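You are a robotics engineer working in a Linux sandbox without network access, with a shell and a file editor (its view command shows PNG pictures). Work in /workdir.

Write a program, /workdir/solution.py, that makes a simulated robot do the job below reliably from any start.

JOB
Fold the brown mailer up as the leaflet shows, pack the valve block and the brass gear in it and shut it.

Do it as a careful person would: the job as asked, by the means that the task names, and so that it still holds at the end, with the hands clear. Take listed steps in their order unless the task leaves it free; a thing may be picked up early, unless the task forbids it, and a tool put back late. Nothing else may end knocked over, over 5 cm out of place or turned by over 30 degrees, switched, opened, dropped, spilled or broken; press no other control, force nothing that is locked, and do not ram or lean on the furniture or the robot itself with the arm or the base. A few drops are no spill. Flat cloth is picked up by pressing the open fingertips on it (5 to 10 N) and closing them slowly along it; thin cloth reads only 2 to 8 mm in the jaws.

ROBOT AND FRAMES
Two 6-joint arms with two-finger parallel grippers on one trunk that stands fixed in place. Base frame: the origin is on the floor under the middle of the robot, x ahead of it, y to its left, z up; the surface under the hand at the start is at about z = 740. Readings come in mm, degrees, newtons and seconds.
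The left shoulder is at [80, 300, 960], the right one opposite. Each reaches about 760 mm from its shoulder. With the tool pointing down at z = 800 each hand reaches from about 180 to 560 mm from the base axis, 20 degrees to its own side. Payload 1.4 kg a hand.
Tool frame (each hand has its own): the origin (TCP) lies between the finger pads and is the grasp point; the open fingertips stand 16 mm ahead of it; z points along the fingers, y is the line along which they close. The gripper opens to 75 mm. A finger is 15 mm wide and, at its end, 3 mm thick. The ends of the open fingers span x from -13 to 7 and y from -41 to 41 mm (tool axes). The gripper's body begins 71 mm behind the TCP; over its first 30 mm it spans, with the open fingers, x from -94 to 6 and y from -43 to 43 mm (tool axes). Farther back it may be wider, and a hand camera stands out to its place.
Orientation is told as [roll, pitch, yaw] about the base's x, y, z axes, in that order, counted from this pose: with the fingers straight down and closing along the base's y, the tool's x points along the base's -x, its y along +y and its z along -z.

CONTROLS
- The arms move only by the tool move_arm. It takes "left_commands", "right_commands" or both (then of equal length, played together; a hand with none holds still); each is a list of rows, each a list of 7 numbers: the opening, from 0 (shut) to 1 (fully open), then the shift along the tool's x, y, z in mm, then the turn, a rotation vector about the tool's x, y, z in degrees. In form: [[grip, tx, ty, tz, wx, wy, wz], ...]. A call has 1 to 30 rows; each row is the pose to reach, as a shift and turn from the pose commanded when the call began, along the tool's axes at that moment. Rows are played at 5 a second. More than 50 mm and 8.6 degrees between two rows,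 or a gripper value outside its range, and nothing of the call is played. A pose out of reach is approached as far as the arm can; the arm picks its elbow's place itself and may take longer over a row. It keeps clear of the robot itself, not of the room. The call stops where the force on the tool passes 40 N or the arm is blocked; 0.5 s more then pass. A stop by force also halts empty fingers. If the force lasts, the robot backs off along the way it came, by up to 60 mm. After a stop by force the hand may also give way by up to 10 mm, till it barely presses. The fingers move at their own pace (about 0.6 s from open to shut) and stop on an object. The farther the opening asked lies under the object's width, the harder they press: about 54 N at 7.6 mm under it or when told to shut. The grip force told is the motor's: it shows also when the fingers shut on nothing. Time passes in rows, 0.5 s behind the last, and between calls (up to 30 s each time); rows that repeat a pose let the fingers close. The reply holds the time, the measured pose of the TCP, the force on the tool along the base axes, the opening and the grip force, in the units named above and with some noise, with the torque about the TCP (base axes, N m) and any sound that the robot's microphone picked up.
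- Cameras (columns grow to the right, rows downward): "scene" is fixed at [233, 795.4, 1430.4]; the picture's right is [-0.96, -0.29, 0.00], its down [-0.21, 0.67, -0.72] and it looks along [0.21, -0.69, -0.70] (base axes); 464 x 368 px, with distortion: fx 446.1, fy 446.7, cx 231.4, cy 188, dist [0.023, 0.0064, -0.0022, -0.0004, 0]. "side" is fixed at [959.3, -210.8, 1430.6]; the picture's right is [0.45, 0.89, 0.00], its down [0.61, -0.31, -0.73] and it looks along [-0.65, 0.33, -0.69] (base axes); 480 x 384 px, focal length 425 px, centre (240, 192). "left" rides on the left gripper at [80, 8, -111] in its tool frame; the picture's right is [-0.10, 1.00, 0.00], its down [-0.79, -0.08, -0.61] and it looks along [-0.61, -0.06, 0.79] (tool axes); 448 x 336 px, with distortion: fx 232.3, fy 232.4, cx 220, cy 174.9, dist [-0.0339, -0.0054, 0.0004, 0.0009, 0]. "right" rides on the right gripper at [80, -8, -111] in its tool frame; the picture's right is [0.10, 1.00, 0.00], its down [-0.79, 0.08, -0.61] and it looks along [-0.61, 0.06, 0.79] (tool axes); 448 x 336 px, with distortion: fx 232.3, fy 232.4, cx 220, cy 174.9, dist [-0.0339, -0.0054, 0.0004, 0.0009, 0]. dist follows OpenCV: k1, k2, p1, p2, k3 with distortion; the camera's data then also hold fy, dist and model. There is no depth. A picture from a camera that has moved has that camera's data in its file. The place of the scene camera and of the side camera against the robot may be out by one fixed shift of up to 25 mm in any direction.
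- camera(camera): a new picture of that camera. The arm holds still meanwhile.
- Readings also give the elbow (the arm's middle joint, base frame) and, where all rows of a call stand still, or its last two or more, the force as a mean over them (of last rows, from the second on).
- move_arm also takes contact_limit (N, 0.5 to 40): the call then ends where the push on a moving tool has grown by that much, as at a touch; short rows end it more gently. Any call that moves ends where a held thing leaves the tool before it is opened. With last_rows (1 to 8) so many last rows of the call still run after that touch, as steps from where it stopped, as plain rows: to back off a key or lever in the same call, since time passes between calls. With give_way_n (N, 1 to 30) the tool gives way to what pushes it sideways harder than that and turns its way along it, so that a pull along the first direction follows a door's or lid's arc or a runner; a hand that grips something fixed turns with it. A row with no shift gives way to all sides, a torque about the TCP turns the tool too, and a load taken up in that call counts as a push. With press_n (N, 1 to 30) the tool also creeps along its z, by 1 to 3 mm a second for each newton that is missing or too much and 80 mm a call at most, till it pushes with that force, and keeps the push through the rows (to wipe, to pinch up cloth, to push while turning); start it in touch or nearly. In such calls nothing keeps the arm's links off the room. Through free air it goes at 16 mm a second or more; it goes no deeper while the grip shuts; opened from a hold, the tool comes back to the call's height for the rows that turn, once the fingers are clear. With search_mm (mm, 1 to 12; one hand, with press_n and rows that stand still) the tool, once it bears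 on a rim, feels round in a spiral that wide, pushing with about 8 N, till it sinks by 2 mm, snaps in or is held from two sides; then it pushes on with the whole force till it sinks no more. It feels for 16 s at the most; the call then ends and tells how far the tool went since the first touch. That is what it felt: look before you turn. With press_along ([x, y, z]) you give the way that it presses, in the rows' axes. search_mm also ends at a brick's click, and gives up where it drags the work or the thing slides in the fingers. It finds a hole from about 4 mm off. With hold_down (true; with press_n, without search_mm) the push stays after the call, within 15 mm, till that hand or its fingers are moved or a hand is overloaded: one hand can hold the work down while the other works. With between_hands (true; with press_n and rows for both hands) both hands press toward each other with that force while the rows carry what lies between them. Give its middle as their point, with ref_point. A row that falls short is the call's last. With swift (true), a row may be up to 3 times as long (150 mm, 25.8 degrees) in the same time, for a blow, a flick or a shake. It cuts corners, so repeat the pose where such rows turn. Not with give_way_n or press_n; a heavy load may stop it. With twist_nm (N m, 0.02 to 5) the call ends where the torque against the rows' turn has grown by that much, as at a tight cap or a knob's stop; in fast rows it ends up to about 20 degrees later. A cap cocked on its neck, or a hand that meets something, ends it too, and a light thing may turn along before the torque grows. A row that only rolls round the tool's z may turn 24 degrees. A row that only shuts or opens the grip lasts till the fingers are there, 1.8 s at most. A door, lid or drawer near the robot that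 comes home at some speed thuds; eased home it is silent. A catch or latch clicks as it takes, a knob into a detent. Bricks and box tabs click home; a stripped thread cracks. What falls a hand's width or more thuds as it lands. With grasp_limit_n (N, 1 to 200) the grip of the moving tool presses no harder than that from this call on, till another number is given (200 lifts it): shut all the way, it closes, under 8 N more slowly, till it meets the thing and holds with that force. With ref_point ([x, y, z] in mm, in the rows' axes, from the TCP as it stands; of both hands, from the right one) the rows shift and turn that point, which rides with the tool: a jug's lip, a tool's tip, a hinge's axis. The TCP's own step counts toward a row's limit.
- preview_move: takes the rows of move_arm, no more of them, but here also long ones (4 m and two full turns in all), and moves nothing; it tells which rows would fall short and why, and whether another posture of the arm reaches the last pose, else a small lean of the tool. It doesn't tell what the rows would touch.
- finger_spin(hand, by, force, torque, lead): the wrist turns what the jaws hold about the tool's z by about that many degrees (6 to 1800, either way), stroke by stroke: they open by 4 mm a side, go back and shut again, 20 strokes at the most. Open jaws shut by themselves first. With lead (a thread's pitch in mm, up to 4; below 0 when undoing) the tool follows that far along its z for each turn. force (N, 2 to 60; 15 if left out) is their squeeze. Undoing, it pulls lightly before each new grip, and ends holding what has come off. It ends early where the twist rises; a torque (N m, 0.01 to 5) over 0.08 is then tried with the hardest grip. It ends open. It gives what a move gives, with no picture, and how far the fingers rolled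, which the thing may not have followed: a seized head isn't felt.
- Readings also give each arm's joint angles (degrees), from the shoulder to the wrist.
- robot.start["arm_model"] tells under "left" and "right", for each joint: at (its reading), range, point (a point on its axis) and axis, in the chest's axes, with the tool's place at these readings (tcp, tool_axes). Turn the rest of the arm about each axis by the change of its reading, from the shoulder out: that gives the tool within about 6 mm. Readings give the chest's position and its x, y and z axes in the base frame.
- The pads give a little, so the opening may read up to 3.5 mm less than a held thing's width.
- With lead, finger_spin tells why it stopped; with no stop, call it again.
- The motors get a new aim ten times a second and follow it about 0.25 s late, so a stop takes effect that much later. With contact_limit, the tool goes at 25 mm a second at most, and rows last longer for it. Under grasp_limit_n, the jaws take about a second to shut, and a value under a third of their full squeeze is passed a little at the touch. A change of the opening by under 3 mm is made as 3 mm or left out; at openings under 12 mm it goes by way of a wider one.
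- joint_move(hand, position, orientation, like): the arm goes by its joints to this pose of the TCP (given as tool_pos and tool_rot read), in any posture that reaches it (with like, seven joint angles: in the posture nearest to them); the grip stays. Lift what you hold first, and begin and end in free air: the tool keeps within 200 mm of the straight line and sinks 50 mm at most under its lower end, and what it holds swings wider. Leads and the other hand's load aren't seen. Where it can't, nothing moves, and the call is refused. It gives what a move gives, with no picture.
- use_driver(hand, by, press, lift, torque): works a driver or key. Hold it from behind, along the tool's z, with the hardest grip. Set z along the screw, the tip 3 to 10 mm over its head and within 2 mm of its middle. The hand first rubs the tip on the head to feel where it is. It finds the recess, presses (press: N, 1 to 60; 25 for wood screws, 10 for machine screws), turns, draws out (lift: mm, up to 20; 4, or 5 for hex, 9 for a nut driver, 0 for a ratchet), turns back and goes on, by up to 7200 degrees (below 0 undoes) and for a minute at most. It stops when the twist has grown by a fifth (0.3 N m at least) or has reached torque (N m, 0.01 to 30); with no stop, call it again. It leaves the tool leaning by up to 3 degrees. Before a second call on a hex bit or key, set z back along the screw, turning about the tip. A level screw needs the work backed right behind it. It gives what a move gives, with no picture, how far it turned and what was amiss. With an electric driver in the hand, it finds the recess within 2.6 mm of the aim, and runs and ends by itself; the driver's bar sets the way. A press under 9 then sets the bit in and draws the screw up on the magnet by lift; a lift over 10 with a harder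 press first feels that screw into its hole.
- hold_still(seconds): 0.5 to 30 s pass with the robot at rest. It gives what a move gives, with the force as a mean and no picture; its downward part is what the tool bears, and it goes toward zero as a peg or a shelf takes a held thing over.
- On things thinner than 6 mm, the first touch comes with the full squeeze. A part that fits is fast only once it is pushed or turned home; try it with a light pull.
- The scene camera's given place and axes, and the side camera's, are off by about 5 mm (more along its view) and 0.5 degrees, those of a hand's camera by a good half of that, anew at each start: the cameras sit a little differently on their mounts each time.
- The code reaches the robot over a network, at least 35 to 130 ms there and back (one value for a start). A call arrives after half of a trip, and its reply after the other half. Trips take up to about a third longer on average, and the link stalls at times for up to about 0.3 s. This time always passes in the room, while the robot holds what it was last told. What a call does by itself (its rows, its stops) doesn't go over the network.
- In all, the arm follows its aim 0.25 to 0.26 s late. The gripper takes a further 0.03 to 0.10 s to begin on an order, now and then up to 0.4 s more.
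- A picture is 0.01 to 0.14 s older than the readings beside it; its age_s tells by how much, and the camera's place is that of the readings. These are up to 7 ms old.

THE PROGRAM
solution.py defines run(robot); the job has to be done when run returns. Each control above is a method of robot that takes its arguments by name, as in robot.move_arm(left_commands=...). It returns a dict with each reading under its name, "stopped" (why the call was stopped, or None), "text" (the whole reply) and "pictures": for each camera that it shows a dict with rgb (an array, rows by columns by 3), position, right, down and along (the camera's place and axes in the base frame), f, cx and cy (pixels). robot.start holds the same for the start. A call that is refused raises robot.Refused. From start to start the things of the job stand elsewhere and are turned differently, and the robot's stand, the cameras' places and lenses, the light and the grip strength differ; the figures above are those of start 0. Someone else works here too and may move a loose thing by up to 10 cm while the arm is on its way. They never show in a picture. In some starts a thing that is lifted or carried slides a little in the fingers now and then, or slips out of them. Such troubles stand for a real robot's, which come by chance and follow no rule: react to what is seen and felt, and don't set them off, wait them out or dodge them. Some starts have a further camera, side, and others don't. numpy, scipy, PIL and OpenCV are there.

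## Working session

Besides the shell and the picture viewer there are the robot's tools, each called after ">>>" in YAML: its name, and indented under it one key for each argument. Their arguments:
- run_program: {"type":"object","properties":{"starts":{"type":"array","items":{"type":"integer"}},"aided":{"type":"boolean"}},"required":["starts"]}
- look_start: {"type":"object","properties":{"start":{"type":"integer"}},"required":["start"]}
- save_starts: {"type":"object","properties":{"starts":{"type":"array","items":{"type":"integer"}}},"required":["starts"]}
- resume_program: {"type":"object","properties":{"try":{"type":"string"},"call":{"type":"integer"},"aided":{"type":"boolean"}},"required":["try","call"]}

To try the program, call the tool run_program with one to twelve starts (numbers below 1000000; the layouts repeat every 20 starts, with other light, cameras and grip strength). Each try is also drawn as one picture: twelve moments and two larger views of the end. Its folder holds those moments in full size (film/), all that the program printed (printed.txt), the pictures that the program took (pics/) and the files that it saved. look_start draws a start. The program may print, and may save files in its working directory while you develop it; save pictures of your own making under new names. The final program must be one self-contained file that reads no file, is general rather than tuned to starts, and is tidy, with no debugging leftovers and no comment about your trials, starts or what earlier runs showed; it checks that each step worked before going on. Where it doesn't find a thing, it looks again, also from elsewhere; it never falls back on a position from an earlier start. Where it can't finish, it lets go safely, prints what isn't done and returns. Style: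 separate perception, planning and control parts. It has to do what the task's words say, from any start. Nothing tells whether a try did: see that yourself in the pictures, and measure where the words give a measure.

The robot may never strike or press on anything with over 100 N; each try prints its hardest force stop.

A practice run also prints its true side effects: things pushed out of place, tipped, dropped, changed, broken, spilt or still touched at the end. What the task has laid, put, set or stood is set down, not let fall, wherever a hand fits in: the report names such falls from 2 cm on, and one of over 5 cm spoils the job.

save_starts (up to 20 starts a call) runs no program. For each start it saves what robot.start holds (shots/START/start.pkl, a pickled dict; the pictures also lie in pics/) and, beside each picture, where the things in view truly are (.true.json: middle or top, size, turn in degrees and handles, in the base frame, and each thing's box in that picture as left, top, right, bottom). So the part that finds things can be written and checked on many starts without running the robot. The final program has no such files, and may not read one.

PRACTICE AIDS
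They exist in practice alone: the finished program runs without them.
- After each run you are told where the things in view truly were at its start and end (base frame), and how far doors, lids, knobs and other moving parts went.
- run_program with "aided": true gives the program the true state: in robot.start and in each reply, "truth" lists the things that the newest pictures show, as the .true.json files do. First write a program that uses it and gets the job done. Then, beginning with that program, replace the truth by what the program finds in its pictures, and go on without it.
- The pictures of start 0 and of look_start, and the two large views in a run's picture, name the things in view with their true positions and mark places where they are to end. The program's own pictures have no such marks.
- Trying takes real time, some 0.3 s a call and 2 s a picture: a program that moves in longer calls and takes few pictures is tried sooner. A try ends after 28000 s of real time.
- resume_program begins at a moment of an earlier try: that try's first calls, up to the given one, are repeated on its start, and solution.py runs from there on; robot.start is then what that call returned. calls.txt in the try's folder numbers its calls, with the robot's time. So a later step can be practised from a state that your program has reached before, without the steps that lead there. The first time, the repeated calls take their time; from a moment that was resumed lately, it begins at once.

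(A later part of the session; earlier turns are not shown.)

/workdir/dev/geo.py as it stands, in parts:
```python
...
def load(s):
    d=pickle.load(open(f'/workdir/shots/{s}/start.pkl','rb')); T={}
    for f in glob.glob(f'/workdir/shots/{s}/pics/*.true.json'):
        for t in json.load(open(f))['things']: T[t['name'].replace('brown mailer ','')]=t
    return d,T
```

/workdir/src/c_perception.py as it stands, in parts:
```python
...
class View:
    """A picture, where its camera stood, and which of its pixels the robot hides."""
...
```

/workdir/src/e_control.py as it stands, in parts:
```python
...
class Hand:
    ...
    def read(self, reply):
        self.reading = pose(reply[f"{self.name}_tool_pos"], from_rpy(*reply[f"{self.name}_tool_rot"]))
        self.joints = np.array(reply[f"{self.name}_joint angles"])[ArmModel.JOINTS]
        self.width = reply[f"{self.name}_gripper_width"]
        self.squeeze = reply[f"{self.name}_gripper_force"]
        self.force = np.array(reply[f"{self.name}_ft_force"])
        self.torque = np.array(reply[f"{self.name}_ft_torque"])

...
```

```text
truly, parts that move: brown mailer right inner wall turns from 90 (shut) to 0 (open) degrees: 0 at the start, 0 to 0 on the way, 0 at the end; brown mailer right wall top turns from 90 (shut) to 0 (open) degrees: 0 at the start, 0 to 0 on the way, 0 at the end; brown mailer left inner wall turns from 90 (shut) to 0 (open) degrees: 0 at the start, 0 to 0 on the way, 0 at the end; brown mailer right front ear turns from 90 (shut) to 0 (open) degrees: -0 at the start, -0 to -0 on the way, -0 at the end; brown mailer right outer wall turns from 90 (shut) to 0 (open) degrees: -0 at the start, -0 to -0 on the way, -0 at the end; brown mailer left wall top turns from 90 (shut) to 0 (open) degrees: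 0 at the start, 0 to 0 on the way, 0 at the end; brown mailer right back ear turns from 90 (shut) to 0 (open) degrees: 0 at the start, 0 to 0 on the way, 0 at the end; brown mailer front wall turns from 90 (shut) to 0 (open) degrees: 0 at the start, 0 to 0 on the way, 0 at the end

start 9: the program ran to its end; ended at 54 s after 39 calls; force stops 0; side effects: none; picture: runs/078_start9/film.png
truly, at the start (base frame, mm): brown mailer middle [295.0, -116.0, 741.0], turned -63.0 degrees; valve block middle [427.0, 144.0, 748.0], turned 48.0 degrees; brown mailer inside top [298.0, -114.0, 743.0], turned -63.0 degrees; brass gear middle [444.0, -345.0, 748.0], turned 71.0 degrees; brown mailer left back ear middle [318.0, 30.0, 741.0], turned to 0.0 degrees (shut 90.0, open 0.0); brown mailer left outer wall middle [236.0, 1.0, 741.0], turned to -0.0 degrees (shut 90.0, open 0.0); brown mailer left wall top middle [221.0, 32.0, 741.0], turned to 0.0 degrees (shut 90.0, open 0.0); brown mailer left inner wall middle [205.0, 62.0, 741.0], turned to 0.0 degrees (shut 90.0, open 0.0); brown mailer right front ear middle [271.0, -262.0, 741.0], turned to -0.0 degrees (shut 90.0, open 0.0); brown mailer right outer wall middle [353.0, -232.0, 741.0], turned to -0.0 degrees (shut 90.0, open 0.0); brown mailer right wall top middle [369.0, -263.0, 741.0], turned to 0.0 degrees (shut 90.0, open 0.0); brown mailer right inner wall middle [384.0, -294.0, 741.0], turned to 0.0 degrees (shut 90.0, open 0.0); brown mailer left lid wing middle [401.0, 61.0, 741.0], turned to 0.0 degrees (shut 90.0, open 0.0); brown mailer left front ear middle [163.0, -47.0, 741.0], turned to -0.0 degrees (shut 90.0, open 0.0); brown mailer back wall middle [373.0, -76.0,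 741.0], turned to -0.0 degrees (shut 90.0, open 0.0); brown mailer front wall middle [216.0, -155.0, 741.0], turned to 0.0 degrees (shut 90.0, open 0.0)
truly, at the end (base frame, mm): brown mailer middle [295.0, -116.0, 741.0], turned -63.0 degrees; valve block middle [427.0, 144.0, 748.0], turned 48.0 degrees; brown mailer inside top [298.0, -114.0, 743.0], turned -63.0 degrees; brass gear middle [444.0, -345.0, 748.0], turned 71.0 degrees; brown mailer right front ear middle [271.0, -262.0, 741.0], turned to -0.0 degrees (shut 90.0, open 0.0); brown mailer right outer wall middle [353.0, -232.0, 741.0], turned to -0.0 degrees (shut 90.0, open 0.0); brown mailer right wall top middle [369.0, -263.0, 741.0], turned to 0.0 degrees (shut 90.0, open 0.0); brown mailer right inner wall middle [384.0, -294.0, 741.0], turned to 0.0 degrees (shut 90.0, open 0.0); brown mailer front wall middle [216.0, -155.0, 741.0], turned to 0.0 degrees (shut 90.0, open 0.0); brown mailer right back ear middle [426.0, -184.0, 741.0], turned to 0.0 degrees (shut 90.0, open 0.0); brown mailer back wall middle [373.0, -76.0, 741.0], turned to -0.0 degrees (shut 90.0, open 0.0); brown mailer left inner wall middle [205.0, 62.0, 741.0], turned to 0.0 degrees (shut 90.0, open 0.0); brown mailer left lid wing middle [401.0, 61.0, 741.0], turned to 0.0 degrees (shut 90.0, open 0.0); brown mailer left back ear middle [318.0, 30.0, 741.0], turned to 0.0 degrees (shut 90.0, open 0.0); brown mailer right lid wing middle [500.0, -136.0, 741.0], turned to 0.0 degrees (shut 90.0, open 0.0); brown mailer left wall top middle [221.0, 32.0, 741.0], turned to 0.0 degrees (shut 90.0, open 0.0)
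truly, parts that move: brown mailer left back ear turns from 90 (shut) to 0 (open) degrees: 0 at the start, 0 to 0 on the way, 0 at the end; brown mailer left outer wall turns from 90 (shut) to 0 (open) degrees: -0 at the start, -0 to -0 on the way, -0 at the end; brown mailer left wall top turns from 90 (shut) to 0 (open) degrees: 0 at the start, 0 to 0 on the way, 0 at the end; brown mailer left inner wall turns from 90 (shut) to 0 (open) degrees: 0 at the start, 0 to 0 on the way, 0 at the end; brown mailer right front ear turns from 90 (shut) to 0 (open) degrees: -0 at the start, -0 to -0 on the way, -0 at the end; brown mailer right outer wall turns from 90 (shut) to 0 (open) degrees: -0 at the start, -0 to -0 on the way, -0 at the end; brown mailer right wall top turns from 90 (shut) to 0 (open) degrees: 0 at the start, 0 to 0 on the way, 0 at the end; brown mailer right inner wall turns from 90 (shut) to 0 (open) degrees: 0 at the start, 0 to 0 on the way, 0 at the end

start 11: the program ran to its end; ended at 54 s after 39 calls; force stops 0; side effects: none; picture: runs/078_start11/film.png
truly, at the start (base frame, mm): brown mailer middle [317.0, 17.0, 741.0], turned -108.0 degrees; valve block middle [514.0, 364.0, 748.0], turned 73.0 degrees; brown mailer inside top [321.0, 16.0, 743.0], turned -108.0 degrees; brass gear middle [395.0, -353.0, 748.0], turned 103.0 degrees; brown mailer right back ear middle [363.0, -123.0, 741.0], turned to 0.0 degrees (shut 90.0, open 0.0); brown mailer right lid wing middle [450.0, -141.0, 741.0], turned to 0.0 degrees (shut 90.0, open 0.0); brown mailer right wall top middle [267.0, -140.0, 741.0], turned to 0.0 degrees (shut 90.0, open 0.0); brown mailer right outer wall middle [278.0, -107.0, 741.0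], turned to -0.0 degrees (shut 90.0, open 0.0); brown mailer right inner wall middle [257.0, -172.0, 741.0], turned to 0.0 degrees (shut 90.0, open 0.0); brown mailer back wall middle [401.0, -10.0, 741.0], turned to -0.0 degrees (shut 90.0, open 0.0); brown mailer lid middle [483.0, -36.0, 741.0], turned to -0.0 degrees (shut 90.0, open 0.0); brown mailer right front ear middle [198.0, -71.0, 741.0], turned to -0.0 degrees (shut 90.0, open 0.0); brown mailer tuck flap middle [562.0, -61.0, 741.0], turned to -0.0 degrees (shut 90.0, open 0.0); brown mailer front wall middle [234.0, 44.0, 741.0], turned to 0.0 degrees (shut 90.0, open 0.0); brown mailer left back ear middle [436.0, 105.0, 741.0], turned to 0.0 degrees (shut 90.0, open 0.0); brown mailer left lid wing middle [517.0, 69.0, 741.0], turned to 0.0 degrees (shut 90.0, open 0.0)
truly, at the end (base frame, mm): brown mailer middle [317.0, 17.0, 741.0], turned -108.0 degrees; valve block middle [514.0, 364.0, 748.0], turned 73.0 degrees; brown mailer inside top [321.0, 16.0, 743.0], turned -108.0 degrees; brass gear middle [395.0, -353.0, 748.0], turned 103.0 degrees; brown mailer left inner wall middle [378.0, 207.0, 741.0], turned to 0.0 degrees (shut 90.0, open 0.0); brown mailer right inner wall middle [257.0, -172.0, 741.0], turned to 0.0 degrees (shut 90.0, open 0.0); brown mailer left front ear middle [271.0, 158.0, 741.0], turned to -0.0 degrees (shut 90.0, open 0.0); brown mailer left wall top middle [367.0, 174.0, 741.0], turned to 0.0 degrees (shut 90.0, open 0.0); brown mailer right wall top middle [267.0, -140.0, 741.0], turned to 0.0 degrees (shut 90.0, open 0.0); brown mailer left outer wall middle [357.0, 141.0, 741.0], turned to -0.0 degrees (shut 90.0, open 0.0); brown mailer right back ear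 middle [363.0, -123.0, 741.0], turned to 0.0 degrees (shut 90.0, open 0.0); brown mailer right outer wall middle [278.0, -107.0, 741.0], turned to -0.0 degrees (shut 90.0, open 0.0); brown mailer right lid wing middle [450.0, -141.0, 741.0], turned to 0.0 degrees (shut 90.0, open 0.0); brown mailer left back ear middle [436.0, 105.0, 741.0], turned to 0.0 degrees (shut 90.0, open 0.0); brown mailer right front ear middle [198.0, -71.0, 741.0], turned to -0.0 degrees (shut 90.0, open 0.0); brown mailer front wall middle [234.0, 44.0, 741.0], turned to 0.0 degrees (shut 90.0, open 0.0)
truly, parts that move: brown mailer right back ear turns from 90 (shut) to 0 (open) degrees: 0 at the start, 0 to 0 on the way, 0 at the end; brown mailer right lid wing turns from 90 (shut) to 0 (open) degrees: 0 at the start, 0 to 0 on the way, 0 at the end; brown mailer right wall top turns from 90 (shut) to 0 (open) degrees: 0 at the start, 0 to 0 on the way, 0 at the end; brown mailer right outer wall turns from 90 (shut) to 0 (open) degrees: -0 at the start, -0 to -0 on the way, -0 at the end; brown mailer right inner wall turns from 90 (shut) to 0 (open) degrees: 0 at the start, 0 to 0 on the way, 0 at the end; brown mailer back wall turns from 90 (shut) to 0 (open) degrees: -0 at the start, -0 to -0 on the way, -0 at the end; brown mailer lid turns from 90 (shut) to 0 (open) degrees: -0 at the start, -0 to -0 on the way, -0 at the end; brown mailer right front ear turns from 90 (shut) to 0 (open) degrees: -0 at the start, -0 to -0 on the way, -0 at the end

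start 12: the program ran to its end; ended at 51 s after 39 calls; force stops 0; side effects: none; picture: runs/078_start12/film.png
truly, at the start (base frame, mm): brown mailer middle [424.0, 66.0, 741.0], turned -86.0 degrees; valve block middle [588.0, 263.0, 748.0], turned 150.0 degrees; brown mailer inside top [428.0, 67.0, 743.0], turned -86.0 degrees; brass gear middle [579.0, -185.0, 748.0], turned -55.0 degrees; brown mailer left inner wall middle [411.0, 265.0, 741.0], turned to 0.0 degrees (shut 90.0, open 0.0); brown mailer left wall top middle [414.0, 231.0, 741.0], turned to 0.0 degrees (shut 90.0, open 0.0); brown mailer right inner wall middle [438.0, -132.0, 741.0], turned to 0.0 degrees (shut 90.0, open 0.0); brown mailer left front ear middle [330.0, 180.0, 741.0], turned to -0.0 degrees (shut 90.0, open 0.0); brown mailer left outer wall middle [416.0, 196.0, 741.0], turned to -0.0 degrees (shut 90.0, open 0.0)
truly, at the end (base frame, mm): brown mailer middle [424.0, 66.0, 741.0], turned -86.0 degrees; valve block middle [588.0, 263.0, 748.0], turned 150.0 degrees; brown mailer inside top [428.0, 67.0, 743.0], turned -86.0 degrees; brass gear middle [579.0, -185.0, 748.0], turned -55.0 degrees; brown mailer left front ear middle [330.0, 180.0, 741.0], turned to -0.0 degrees (shut 90.0, open 0.0); brown mailer left inner wall middle [411.0, 265.0, 741.0], turned to 0.0 degrees (shut 90.0, open 0.0); brown mailer left wall top middle [414.0, 231.0, 741.0], turned to 0.0 degrees (shut 90.0, open 0.0); brown mailer left outer wall middle [416.0, 196.0, 741.0], turned to -0.0 degrees (shut 90.0, open 0.0); brown mailer right inner wall middle [438.0, -132.0, 741.0], turned to 0.0 degrees (shut 90.0, open 0.0); brown mailer front wall middle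 [337.0, 61.0, 741.0], turned to 0.0 degrees (shut 90.0, open 0.0); brown mailer right front ear middle [346.0, -59.0, 741.0], turned to -0.0 degrees (shut 90.0, open 0.0); brown mailer right wall top middle [435.0, -98.0, 741.0], turned to 0.0 degrees (shut 90.0, open 0.0); brown mailer left back ear middle [503.0, 192.0, 741.0], turned to 0.0 degrees (shut 90.0, open 0.0); brown mailer right outer wall middle [433.0, -63.0, 741.0], turned to -0.0 degrees (shut 90.0, open 0.0); brown mailer back wall middle [512.0, 72.0, 741.0], turned to -0.0 degrees (shut 90.0, open 0.0); brown mailer left lid wing middle [592.0, 188.0, 741.0], turned to 0.0 degrees (shut 90.0, open 0.0)
truly, parts that move: brown mailer left inner wall turns from 90 (shut) to 0 (open) degrees: 0 at the start, 0 to 0 on the way, 0 at the end; brown mailer left wall top turns from 90 (shut) to 0 (open) degrees: 0 at the start, 0 to 0 on the way, 0 at the end; brown mailer right inner wall turns from 90 (shut) to 0 (open) degrees: 0 at the start, 0 to 0 on the way, 0 at the end; brown mailer left front ear turns from 90 (shut) to 0 (open) degrees: -0 at the start, -0 to -0 on the way, -0 at the end; brown mailer left outer wall turns from 90 (shut) to 0 (open) degrees: -0 at the start, -0 to -0 on the way, -0 at the end; brown mailer front wall turns from 90 (shut) to 0 (open) degrees: 0 at the start, 0 to 0 on the way, 0 at the end; brown mailer right front ear turns from 90 (shut) to 0 (open) degrees: -0 at the start, -0 to -0 on the way, -0 at the end; brown mailer right wall top turns from 90 (shut) to 0 (open) degrees: 0 at the start, 0 to 0 on the way, 0 at the end

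start 13: the program ran to its end; ended at 53 s after 39 calls; force stops 0; side effects: none; picture: runs/078_start13/film.png
truly, at the start (base frame, mm): brown mailer middle [271.0, 70.0, 741.0], turned -63.0 degrees; valve block middle [439.0, 318.0, 748.0], turned 10.0 degrees; brown mailer inside top [274.0, 72.0, 743.0], turned -63.0 degrees; brass gear middle [524.0, -304.0, 748.0], turned -5.0 degrees; brown mailer left inner wall middle [181.0, 248.0, 741.0], turned to 0.0 degrees (shut 90.0, open 0.0); brown mailer left wall top middle [197.0, 217.0, 741.0], turned to 0.0 degrees (shut 90.0, open 0.0); brown mailer left back ear middle [294.0, 216.0, 741.0], turned to 0.0 degrees (shut 90.0, open 0.0); brown mailer left lid wing middle [377.0, 247.0, 741.0], turned to 0.0 degrees (shut 90.0, open 0.0); brown mailer left outer wall middle [212.0, 186.0, 741.0], turned to -0.0 degrees (shut 90.0, open 0.0); brown mailer right inner wall middle [360.0, -108.0, 741.0], turned to 0.0 degrees (shut 90.0, open 0.0); brown mailer left front ear middle [139.0, 138.0, 741.0], turned to -0.0 degrees (shut 90.0, open 0.0)
truly, at the end (base frame, mm): brown mailer middle [271.0, 70.0, 741.0], turned -63.0 degrees; valve block middle [439.0, 318.0, 748.0], turned 10.0 degrees; brown mailer inside top [274.0, 72.0, 743.0], turned -63.0 degrees; brass gear middle [524.0, -304.0, 748.0], turned -5.0 degrees; brown mailer left back ear middle [294.0, 216.0, 741.0], turned to 0.0 degrees (shut 90.0, open 0.0); brown mailer left lid wing middle [377.0, 247.0, 741.0], turned to 0.0 degrees (shut 90.0, open 0.0); brown mailer left wall top middle [197.0, 217.0, 741.0], turned to 0.0 degrees (shut 90.0, open 0.0); brown mailer left outer wall middle [212.0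, 186.0, 741.0], turned to -0.0 degrees (shut 90.0, open 0.0); brown mailer left inner wall middle [181.0, 248.0, 741.0], turned to 0.0 degrees (shut 90.0, open 0.0); brown mailer back wall middle [349.0, 110.0, 741.0], turned to -0.0 degrees (shut 90.0, open 0.0); brown mailer right inner wall middle [360.0, -108.0, 741.0], turned to 0.0 degrees (shut 90.0, open 0.0); brown mailer lid middle [426.0, 148.0, 741.0], turned to -0.0 degrees (shut 90.0, open 0.0); brown mailer right wall top middle [345.0, -77.0, 741.0], turned to 0.0 degrees (shut 90.0, open 0.0); brown mailer right front ear middle [247.0, -76.0, 741.0], turned to -0.0 degrees (shut 90.0, open 0.0); brown mailer left front ear middle [139.0, 138.0, 741.0], turned to -0.0 degrees (shut 90.0, open 0.0); brown mailer tuck flap middle [500.0, 186.0, 741.0], turned to -0.0 degrees (shut 90.0, open 0.0)
truly, parts that move: brown mailer left inner wall turns from 90 (shut) to 0 (open) degrees: 0 at the start, 0 to 0 on the way, 0 at the end; brown mailer left wall top turns from 90 (shut) to 0 (open) degrees: 0 at the start, 0 to 0 on the way, 0 at the end; brown mailer left back ear turns from 90 (shut) to 0 (open) degrees: 0 at the start, 0 to 0 on the way, 0 at the end; brown mailer left lid wing turns from 90 (shut) to 0 (open) degrees: 0 at the start, 0 to 0 on the way, 0 at the end; brown mailer left outer wall turns from 90 (shut) to 0 (open) degrees: -0 at the start, -0 to -0 on the way, -0 at the end; brown mailer right inner wall turns from 90 (shut) to 0 (open) degrees: 0 at the start, 0 to 0 on the way, 0 at the end; brown mailer left front ear turns from 90 (shut) to 0 (open) degrees: -0 at the start, -0 to -0 on the way, -0 at the end; brown mailer back wall turns from 90 (shut) to 0 (open) degrees: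 -0 at the start, -0 to -0 on the way, -0 at the end

start 16: the program ran to its end; ended at 50 s after 39 calls; force stops 0; side effects: none; picture: runs/078_start16/film.png
truly, at the start (base frame, mm): brown mailer middle [248.0, -48.0, 741.0], turned -125.0 degrees; valve block middle [316.0, 233.0, 748.0], turned 52.0 degrees; brown mailer inside top [251.0, -50.0, 743.0], turned -125.0 degrees; brass gear middle [354.0, -356.0, 748.0], turned -133.0 degrees; brown mailer left wall top middle [344.0, 86.0, 741.0], turned to 0.0 degrees (shut 90.0, open 0.0); brown mailer left inner wall middle [363.0, 114.0, 741.0], turned to 0.0 degrees (shut 90.0, open 0.0); brown mailer left outer wall middle [323.0, 58.0, 741.0], turned to -0.0 degrees (shut 90.0, open 0.0); brown mailer left front ear middle [247.0, 100.0, 741.0], turned to -0.0 degrees (shut 90.0, open 0.0); brown mailer left back ear middle [388.0, -1.0, 741.0], turned to 0.0 degrees (shut 90.0, open 0.0); brown mailer front wall middle [176.0, 3.0, 741.0], turned to 0.0 degrees (shut 90.0, open 0.0); brown mailer back wall middle [320.0, -99.0, 741.0], turned to -0.0 degrees (shut 90.0, open 0.0); brown mailer left lid wing middle [454.0, -60.0, 741.0], turned to 0.0 degrees (shut 90.0, open 0.0); brown mailer lid middle [390.0, -149.0, 741.0], turned to -0.0 degrees (shut 90.0, open 0.0); brown mailer right front ear middle [108.0, -95.0, 741.0], turned to -0.0 degrees (shut 90.0, open 0.0); brown mailer right outer wall middle [172.0, -154.0, 741.0], turned to -0.0 degrees (shut 90.0, open 0.0); brown mailer right lid wing middle [326.0, -239.0, 741.0], turned to 0.0 degrees (shut 90.0, open 0.0)
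truly, at the end (base frame, mm): brown mailer middle [248.0, -48.0, 741.0], turned -125.0 degrees; valve block middle [316.0, 233.0, 748.0], turned 52.0 degrees; brown mailer inside top [251.0, -50.0, 743.0], turned -125.0 degrees; brass gear middle [354.0, -356.0, 748.0], turned -133.0 degrees; brown mailer right lid wing middle [326.0, -239.0, 741.0], turned to 0.0 degrees (shut 90.0, open 0.0); brown mailer right back ear middle [249.0, -196.0, 741.0], turned to 0.0 degrees (shut 90.0, open 0.0); brown mailer lid middle [390.0, -149.0, 741.0], turned to -0.0 degrees (shut 90.0, open 0.0); brown mailer left inner wall middle [363.0, 114.0, 741.0], turned to 0.0 degrees (shut 90.0, open 0.0); brown mailer back wall middle [320.0, -99.0, 741.0], turned to -0.0 degrees (shut 90.0, open 0.0); brown mailer right outer wall middle [172.0, -154.0, 741.0], turned to -0.0 degrees (shut 90.0, open 0.0); brown mailer right wall top middle [152.0, -182.0, 741.0], turned to 0.0 degrees (shut 90.0, open 0.0); brown mailer tuck flap middle [457.0, -197.0, 741.0], turned to -0.0 degrees (shut 90.0, open 0.0); brown mailer left front ear middle [247.0, 100.0, 741.0], turned to -0.0 degrees (shut 90.0, open 0.0); brown mailer right inner wall middle [132.0, -210.0, 741.0], turned to 0.0 degrees (shut 90.0, open 0.0); brown mailer left wall top middle [344.0, 86.0, 741.0], turned to 0.0 degrees (shut 90.0, open 0.0); brown mailer left outer wall middle [323.0, 58.0, 741.0], turned to -0.0 degrees (shut 90.0, open 0.0)
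truly, parts that move: brown mailer left wall top turns from 90 (shut) to 0 (open) degrees: 0 at the start, 0 to 0 on the way, 0 at the end; brown mailer left inner wall turns from 90 (shut) to 0 (open) degrees: 0 at the start, 0 to 0 on the way, 0 at the end; brown mailer left outer wall turns from 90 (shut) to 0 (open) degrees: -0 at the start, -0 to -0 on the way, -0 at the end; brown mailer left front ear turns from 90 (shut) to 0 (open) degrees: -0 at the start, -0 to -0 on the way, -0 at the end; brown mailer left back ear turns from 90 (shut) to 0 (open) degrees: 0 at the start, 0 to 0 on the way, 0 at the end; brown mailer front wall turns from 90 (shut) to 0 (open) degrees: 0 at the start, 0 to 0 on the way, 0 at the end; brown mailer back wall turns from 90 (shut) to 0 (open) degrees: -0 at the start, -0 to -0 on the way, -0 at the end; brown mailer left lid wing turns from 90 (shut) to 0 (open) degrees: 0 at the start, 0 to 0 on the way, 0 at the end

start 18: the program ran to its end; ended at 51 s after 39 calls; force stops 0; side effects: none; picture: runs/078_start18/film.png
truly, at the start (base frame, mm): brown mailer middle [430.0, 82.0, 741.0], turned -82.0 degrees; valve block middle [481.0, 479.0, 748.0], turned -95.0 degrees; brown mailer inside top [434.0, 83.0, 743.0], turned -82.0 degrees; brass gear middle [488.0, -265.0, 748.0], turned -96.0 degrees; brown mailer left wall top middle [408.0, 246.0, 741.0], turned to 0.0 degrees (shut 90.0, open 0.0); brown mailer left inner wall middle [403.0, 280.0, 741.0], turned to 0.0 degrees (shut 90.0, open 0.0); brown mailer left outer wall middle [413.0, 211.0, 741.0], turned to -0.0 degrees (shut 90.0, open 0.0); brown mailer left front ear middle [328.0, 189.0, 741.0], turned to -0.0 degrees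 (shut 90.0, open 0.0); brown mailer left back ear middle [500.0, 213.0, 741.0], turned to 0.0 degrees (shut 90.0, open 0.0); brown mailer right front ear middle [360.0, -48.0, 741.0], turned to -0.0 degrees (shut 90.0, open 0.0); brown mailer front wall middle [343.0, 70.0, 741.0], turned to 0.0 degrees (shut 90.0, open 0.0); brown mailer back wall middle [517.0, 94.0, 741.0], turned to -0.0 degrees (shut 90.0, open 0.0); brown mailer right outer wall middle [448.0, -47.0, 741.0], turned to -0.0 degrees (shut 90.0, open 0.0); brown mailer left lid wing middle [588.0, 215.0, 741.0], turned to 0.0 degrees (shut 90.0, open 0.0); brown mailer right wall top middle [452.0, -81.0, 741.0], turned to 0.0 degrees (shut 90.0, open 0.0); brown mailer right inner wall middle [457.0, -115.0, 741.0], turned to 0.0 degrees (shut 90.0, open 0.0)
truly, at the end (base frame, mm): brown mailer middle [430.0, 82.0, 741.0], turned -82.0 degrees; valve block middle [481.0, 479.0, 748.0], turned -95.0 degrees; brown mailer inside top [434.0, 83.0, 743.0], turned -82.0 degrees; brass gear middle [488.0, -265.0, 748.0], turned -96.0 degrees; brown mailer left front ear middle [328.0, 189.0, 741.0], turned to -0.0 degrees (shut 90.0, open 0.0); brown mailer left inner wall middle [403.0, 280.0, 741.0], turned to 0.0 degrees (shut 90.0, open 0.0); brown mailer left wall top middle [408.0, 246.0, 741.0], turned to 0.0 degrees (shut 90.0, open 0.0); brown mailer left outer wall middle [413.0, 211.0, 741.0], turned to -0.0 degrees (shut 90.0, open 0.0); brown mailer front wall middle [343.0, 70.0, 741.0], turned to 0.0 degrees (shut 90.0, open 0.0); brown mailer left back ear middle [500.0, 213.0, 741.0], turned to 0.0 degrees (shut 90.0, open 0.0); brown mailer right inner wall middle [457.0, -115.0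, 741.0], turned to 0.0 degrees (shut 90.0, open 0.0); brown mailer right front ear middle [360.0, -48.0, 741.0], turned to -0.0 degrees (shut 90.0, open 0.0); brown mailer right wall top middle [452.0, -81.0, 741.0], turned to 0.0 degrees (shut 90.0, open 0.0); brown mailer right outer wall middle [448.0, -47.0, 741.0], turned to -0.0 degrees (shut 90.0, open 0.0); brown mailer back wall middle [517.0, 94.0, 741.0], turned to -0.0 degrees (shut 90.0, open 0.0); brown mailer left lid wing middle [588.0, 215.0, 741.0], turned to 0.0 degrees (shut 90.0, open 0.0)
truly, parts that move: brown mailer left wall top turns from 90 (shut) to 0 (open) degrees: 0 at the start, 0 to 0 on the way, 0 at the end; brown mailer left inner wall turns from 90 (shut) to 0 (open) degrees: 0 at the start, 0 to 0 on the way, 0 at the end; brown mailer left outer wall turns from 90 (shut) to 0 (open) degrees: -0 at the start, -0 to -0 on the way, -0 at the end; brown mailer left front ear turns from 90 (shut) to 0 (open) degrees: -0 at the start, -0 to -0 on the way, -0 at the end; brown mailer left back ear turns from 90 (shut) to 0 (open) degrees: 0 at the start, 0 to 0 on the way, 0 at the end; brown mailer right front ear turns from 90 (shut) to 0 (open) degrees: -0 at the start, -0 to -0 on the way, -0 at the end; brown mailer front wall turns from 90 (shut) to 0 (open) degrees: 0 at the start, 0 to 0 on the way, 0 at the end; brown mailer back wall turns from 90 (shut) to 0 (open) degrees: -0 at the start, -0 to -0 on the way, -0 at the end

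start 19: the program ran to its end; ended at 51 s after 39 calls; force stops 0; side effects: none; picture: runs/078_start19/film.png
truly, at the start (base frame, mm): brown mailer middle [403.0, 180.0, 741.0], turned -122.0 degrees; valve block middle [593.0, 418.0, 748.0], turned -155.0 degrees; brown mailer inside top [407.0, 178.0, 743.0], turned -122.0 degrees; brass gear middle [548.0, -106.0, 748.0], turned -42.0 degrees; brown mailer front wall middle [329.0, 227.0, 741.0], turned to 0.0 degrees (shut 90.0, open 0.0); brown mailer left front ear middle [393.0, 328.0, 741.0], turned to -0.0 degrees (shut 90.0, open 0.0); brown mailer right front ear middle [266.0, 124.0, 741.0], turned to -0.0 degrees (shut 90.0, open 0.0); brown mailer left outer wall middle [472.0, 291.0, 741.0], turned to -0.0 degrees (shut 90.0, open 0.0); brown mailer left wall top middle [490.0, 321.0, 741.0], turned to 0.0 degrees (shut 90.0, open 0.0); brown mailer right outer wall middle [335.0, 70.0, 741.0], turned to -0.0 degrees (shut 90.0, open 0.0); brown mailer left inner wall middle [508.0, 350.0, 741.0], turned to 0.0 degrees (shut 90.0, open 0.0); brown mailer right wall top middle [316.0, 40.0, 741.0], turned to 0.0 degrees (shut 90.0, open 0.0); brown mailer back wall middle [478.0, 134.0, 741.0], turned to -0.0 degrees (shut 90.0, open 0.0); brown mailer left back ear middle [540.0, 237.0, 741.0], turned to 0.0 degrees (shut 90.0, open 0.0); brown mailer right inner wall middle [298.0, 11.0, 741.0], turned to 0.0 degrees (shut 90.0, open 0.0); brown mailer right back ear middle [414.0, 33.0, 741.0], turned to 0.0 degrees (shut 90.0, open 0.0)
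truly, at the end (base frame, mm): brown mailer middle [403.0, 180.0, 741.0], turned -122.0 degrees; valve block middle [593.0, 418.0, 748.0], turned -155.0 degrees; brown mailer inside top [407.0, 178.0, 743.0], turned -122.0 degrees; brass gear middle [548.0, -106.0, 748.0], turned -42.0 degrees; brown mailer front wall middle [329.0, 227.0, 741.0], turned to 0.0 degrees (shut 90.0, open 0.0); brown mailer left front ear middle [393.0, 328.0, 741.0], turned to -0.0 degrees (shut 90.0, open 0.0); brown mailer right front ear middle [266.0, 124.0, 741.0], turned to -0.0 degrees (shut 90.0, open 0.0); brown mailer left outer wall middle [472.0, 291.0, 741.0], turned to -0.0 degrees (shut 90.0, open 0.0); brown mailer right outer wall middle [335.0, 70.0, 741.0], turned to -0.0 degrees (shut 90.0, open 0.0); brown mailer left wall top middle [490.0, 321.0, 741.0], turned to 0.0 degrees (shut 90.0, open 0.0); brown mailer back wall middle [478.0, 134.0, 741.0], turned to -0.0 degrees (shut 90.0, open 0.0); brown mailer right wall top middle [316.0, 40.0, 741.0], turned to 0.0 degrees (shut 90.0, open 0.0); brown mailer left inner wall middle [508.0, 350.0, 741.0], turned to 0.0 degrees (shut 90.0, open 0.0); brown mailer left back ear middle [540.0, 237.0, 741.0], turned to 0.0 degrees (shut 90.0, open 0.0); brown mailer right inner wall middle [298.0, 11.0, 741.0], turned to 0.0 degrees (shut 90.0, open 0.0); brown mailer right back ear middle [414.0, 33.0, 741.0], turned to 0.0 degrees (shut 90.0, open 0.0)
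truly, parts that move: brown mailer front wall turns from 90 (shut) to 0 (open) degrees: 0 at the start, 0 to 0 on the way, 0 at the end; brown mailer left front ear turns from 90 (shut) to 0 (open) degrees: -0 at the start, -0 to -0 on the way, -0 at the end; brown mailer right front ear turns from 90 (shut) to 0 (open) degrees: -0 at the start, -0 to -0 on the way, -0 at the end; brown mailer left outer wall turns from 90 (shut) to 0 (open) degrees: -0 at the start, -0 to -0 on the way, -0 at the end; brown mailer left wall top turns from 90 (shut) to 0 (open) degrees: 0 at the start, 0 to 0 on the way, 0 at the end; brown mailer right outer wall turns from 90 (shut) to 0 (open) degrees: -0 at the start, -0 to -0 on the way, -0 at the end; brown mailer left inner wall turns from 90 (shut) to 0 (open) degrees: 0 at the start, 0 to 0 on the way, 0 at the end; brown mailer right wall top turns from 90 (shut) to 0 (open) degrees: 0 at the start, 0 to 0 on the way, 0 at the end
```

```bash
ls /workdir/runs | tail -11
```

```text
077_start17
078_start0
078_start11
078_start12
078_start13
078_start16
078_start18
078_start19
078_start3
078_start7
078_start9
```

```bash
cd /workdir
cat > dev/load.py <<'E'
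exec(open('/workdir/dev/chk.py').read())
def entries(run): return pickle.load(open(f'/workdir/runs/{run}/views.pkl','rb'))
def view_of(e):
    v=View({**e['picture'],'rgb':cv2.imdecode(e['picture']['rgb'],1)},e['hand'],e['joints']); v.pose=e['pose']; v.hidden=cv2.imdecode(e['hidden'],0); return v
def sheet(ims,cols,scale=1,name='dev/t.png'):
    ims=[cv2.resize(np.ascontiguousarray(i),None,fx=scale,fy=scale,interpolation=cv2.INTER_AREA if scale<1 else cv2.INTER_LINEAR) for i in ims]
    ims=[i if i.ndim==3 else np.dstack([i]*3) for i in ims]; ims+=[ims[0]*0]*(-len(ims)%cols)
    cv2.imwrite('/workdir/'+name,np.vstack([np.hstack(ims[i:i+cols]) for i in range(0,len(ims),cols)])[...,::-1])
RUNS=[f'078_start{k}' for k in (0,3,7,9,11,12,13,16,18,19)]
E
cat > dev/q3.py <<'E'
exec(open('/workdir/dev/load.py').read())
ims=[]
for r in ('078_start11','078_start12','078_start16'):
    E=entries(r)
    for i in (8,9,18,19): 
        v=view_of(E[i]); im=v.rgb.copy(); im[cv2.morphologyEx(v.hidden,cv2.MORPH_GRADIENT,np.ones((2,2)))>0]=(0,255,255); ims.append(im)
sheet(ims,4,.85)
E
python3 dev/q3.py
```

```text
(no output)
```

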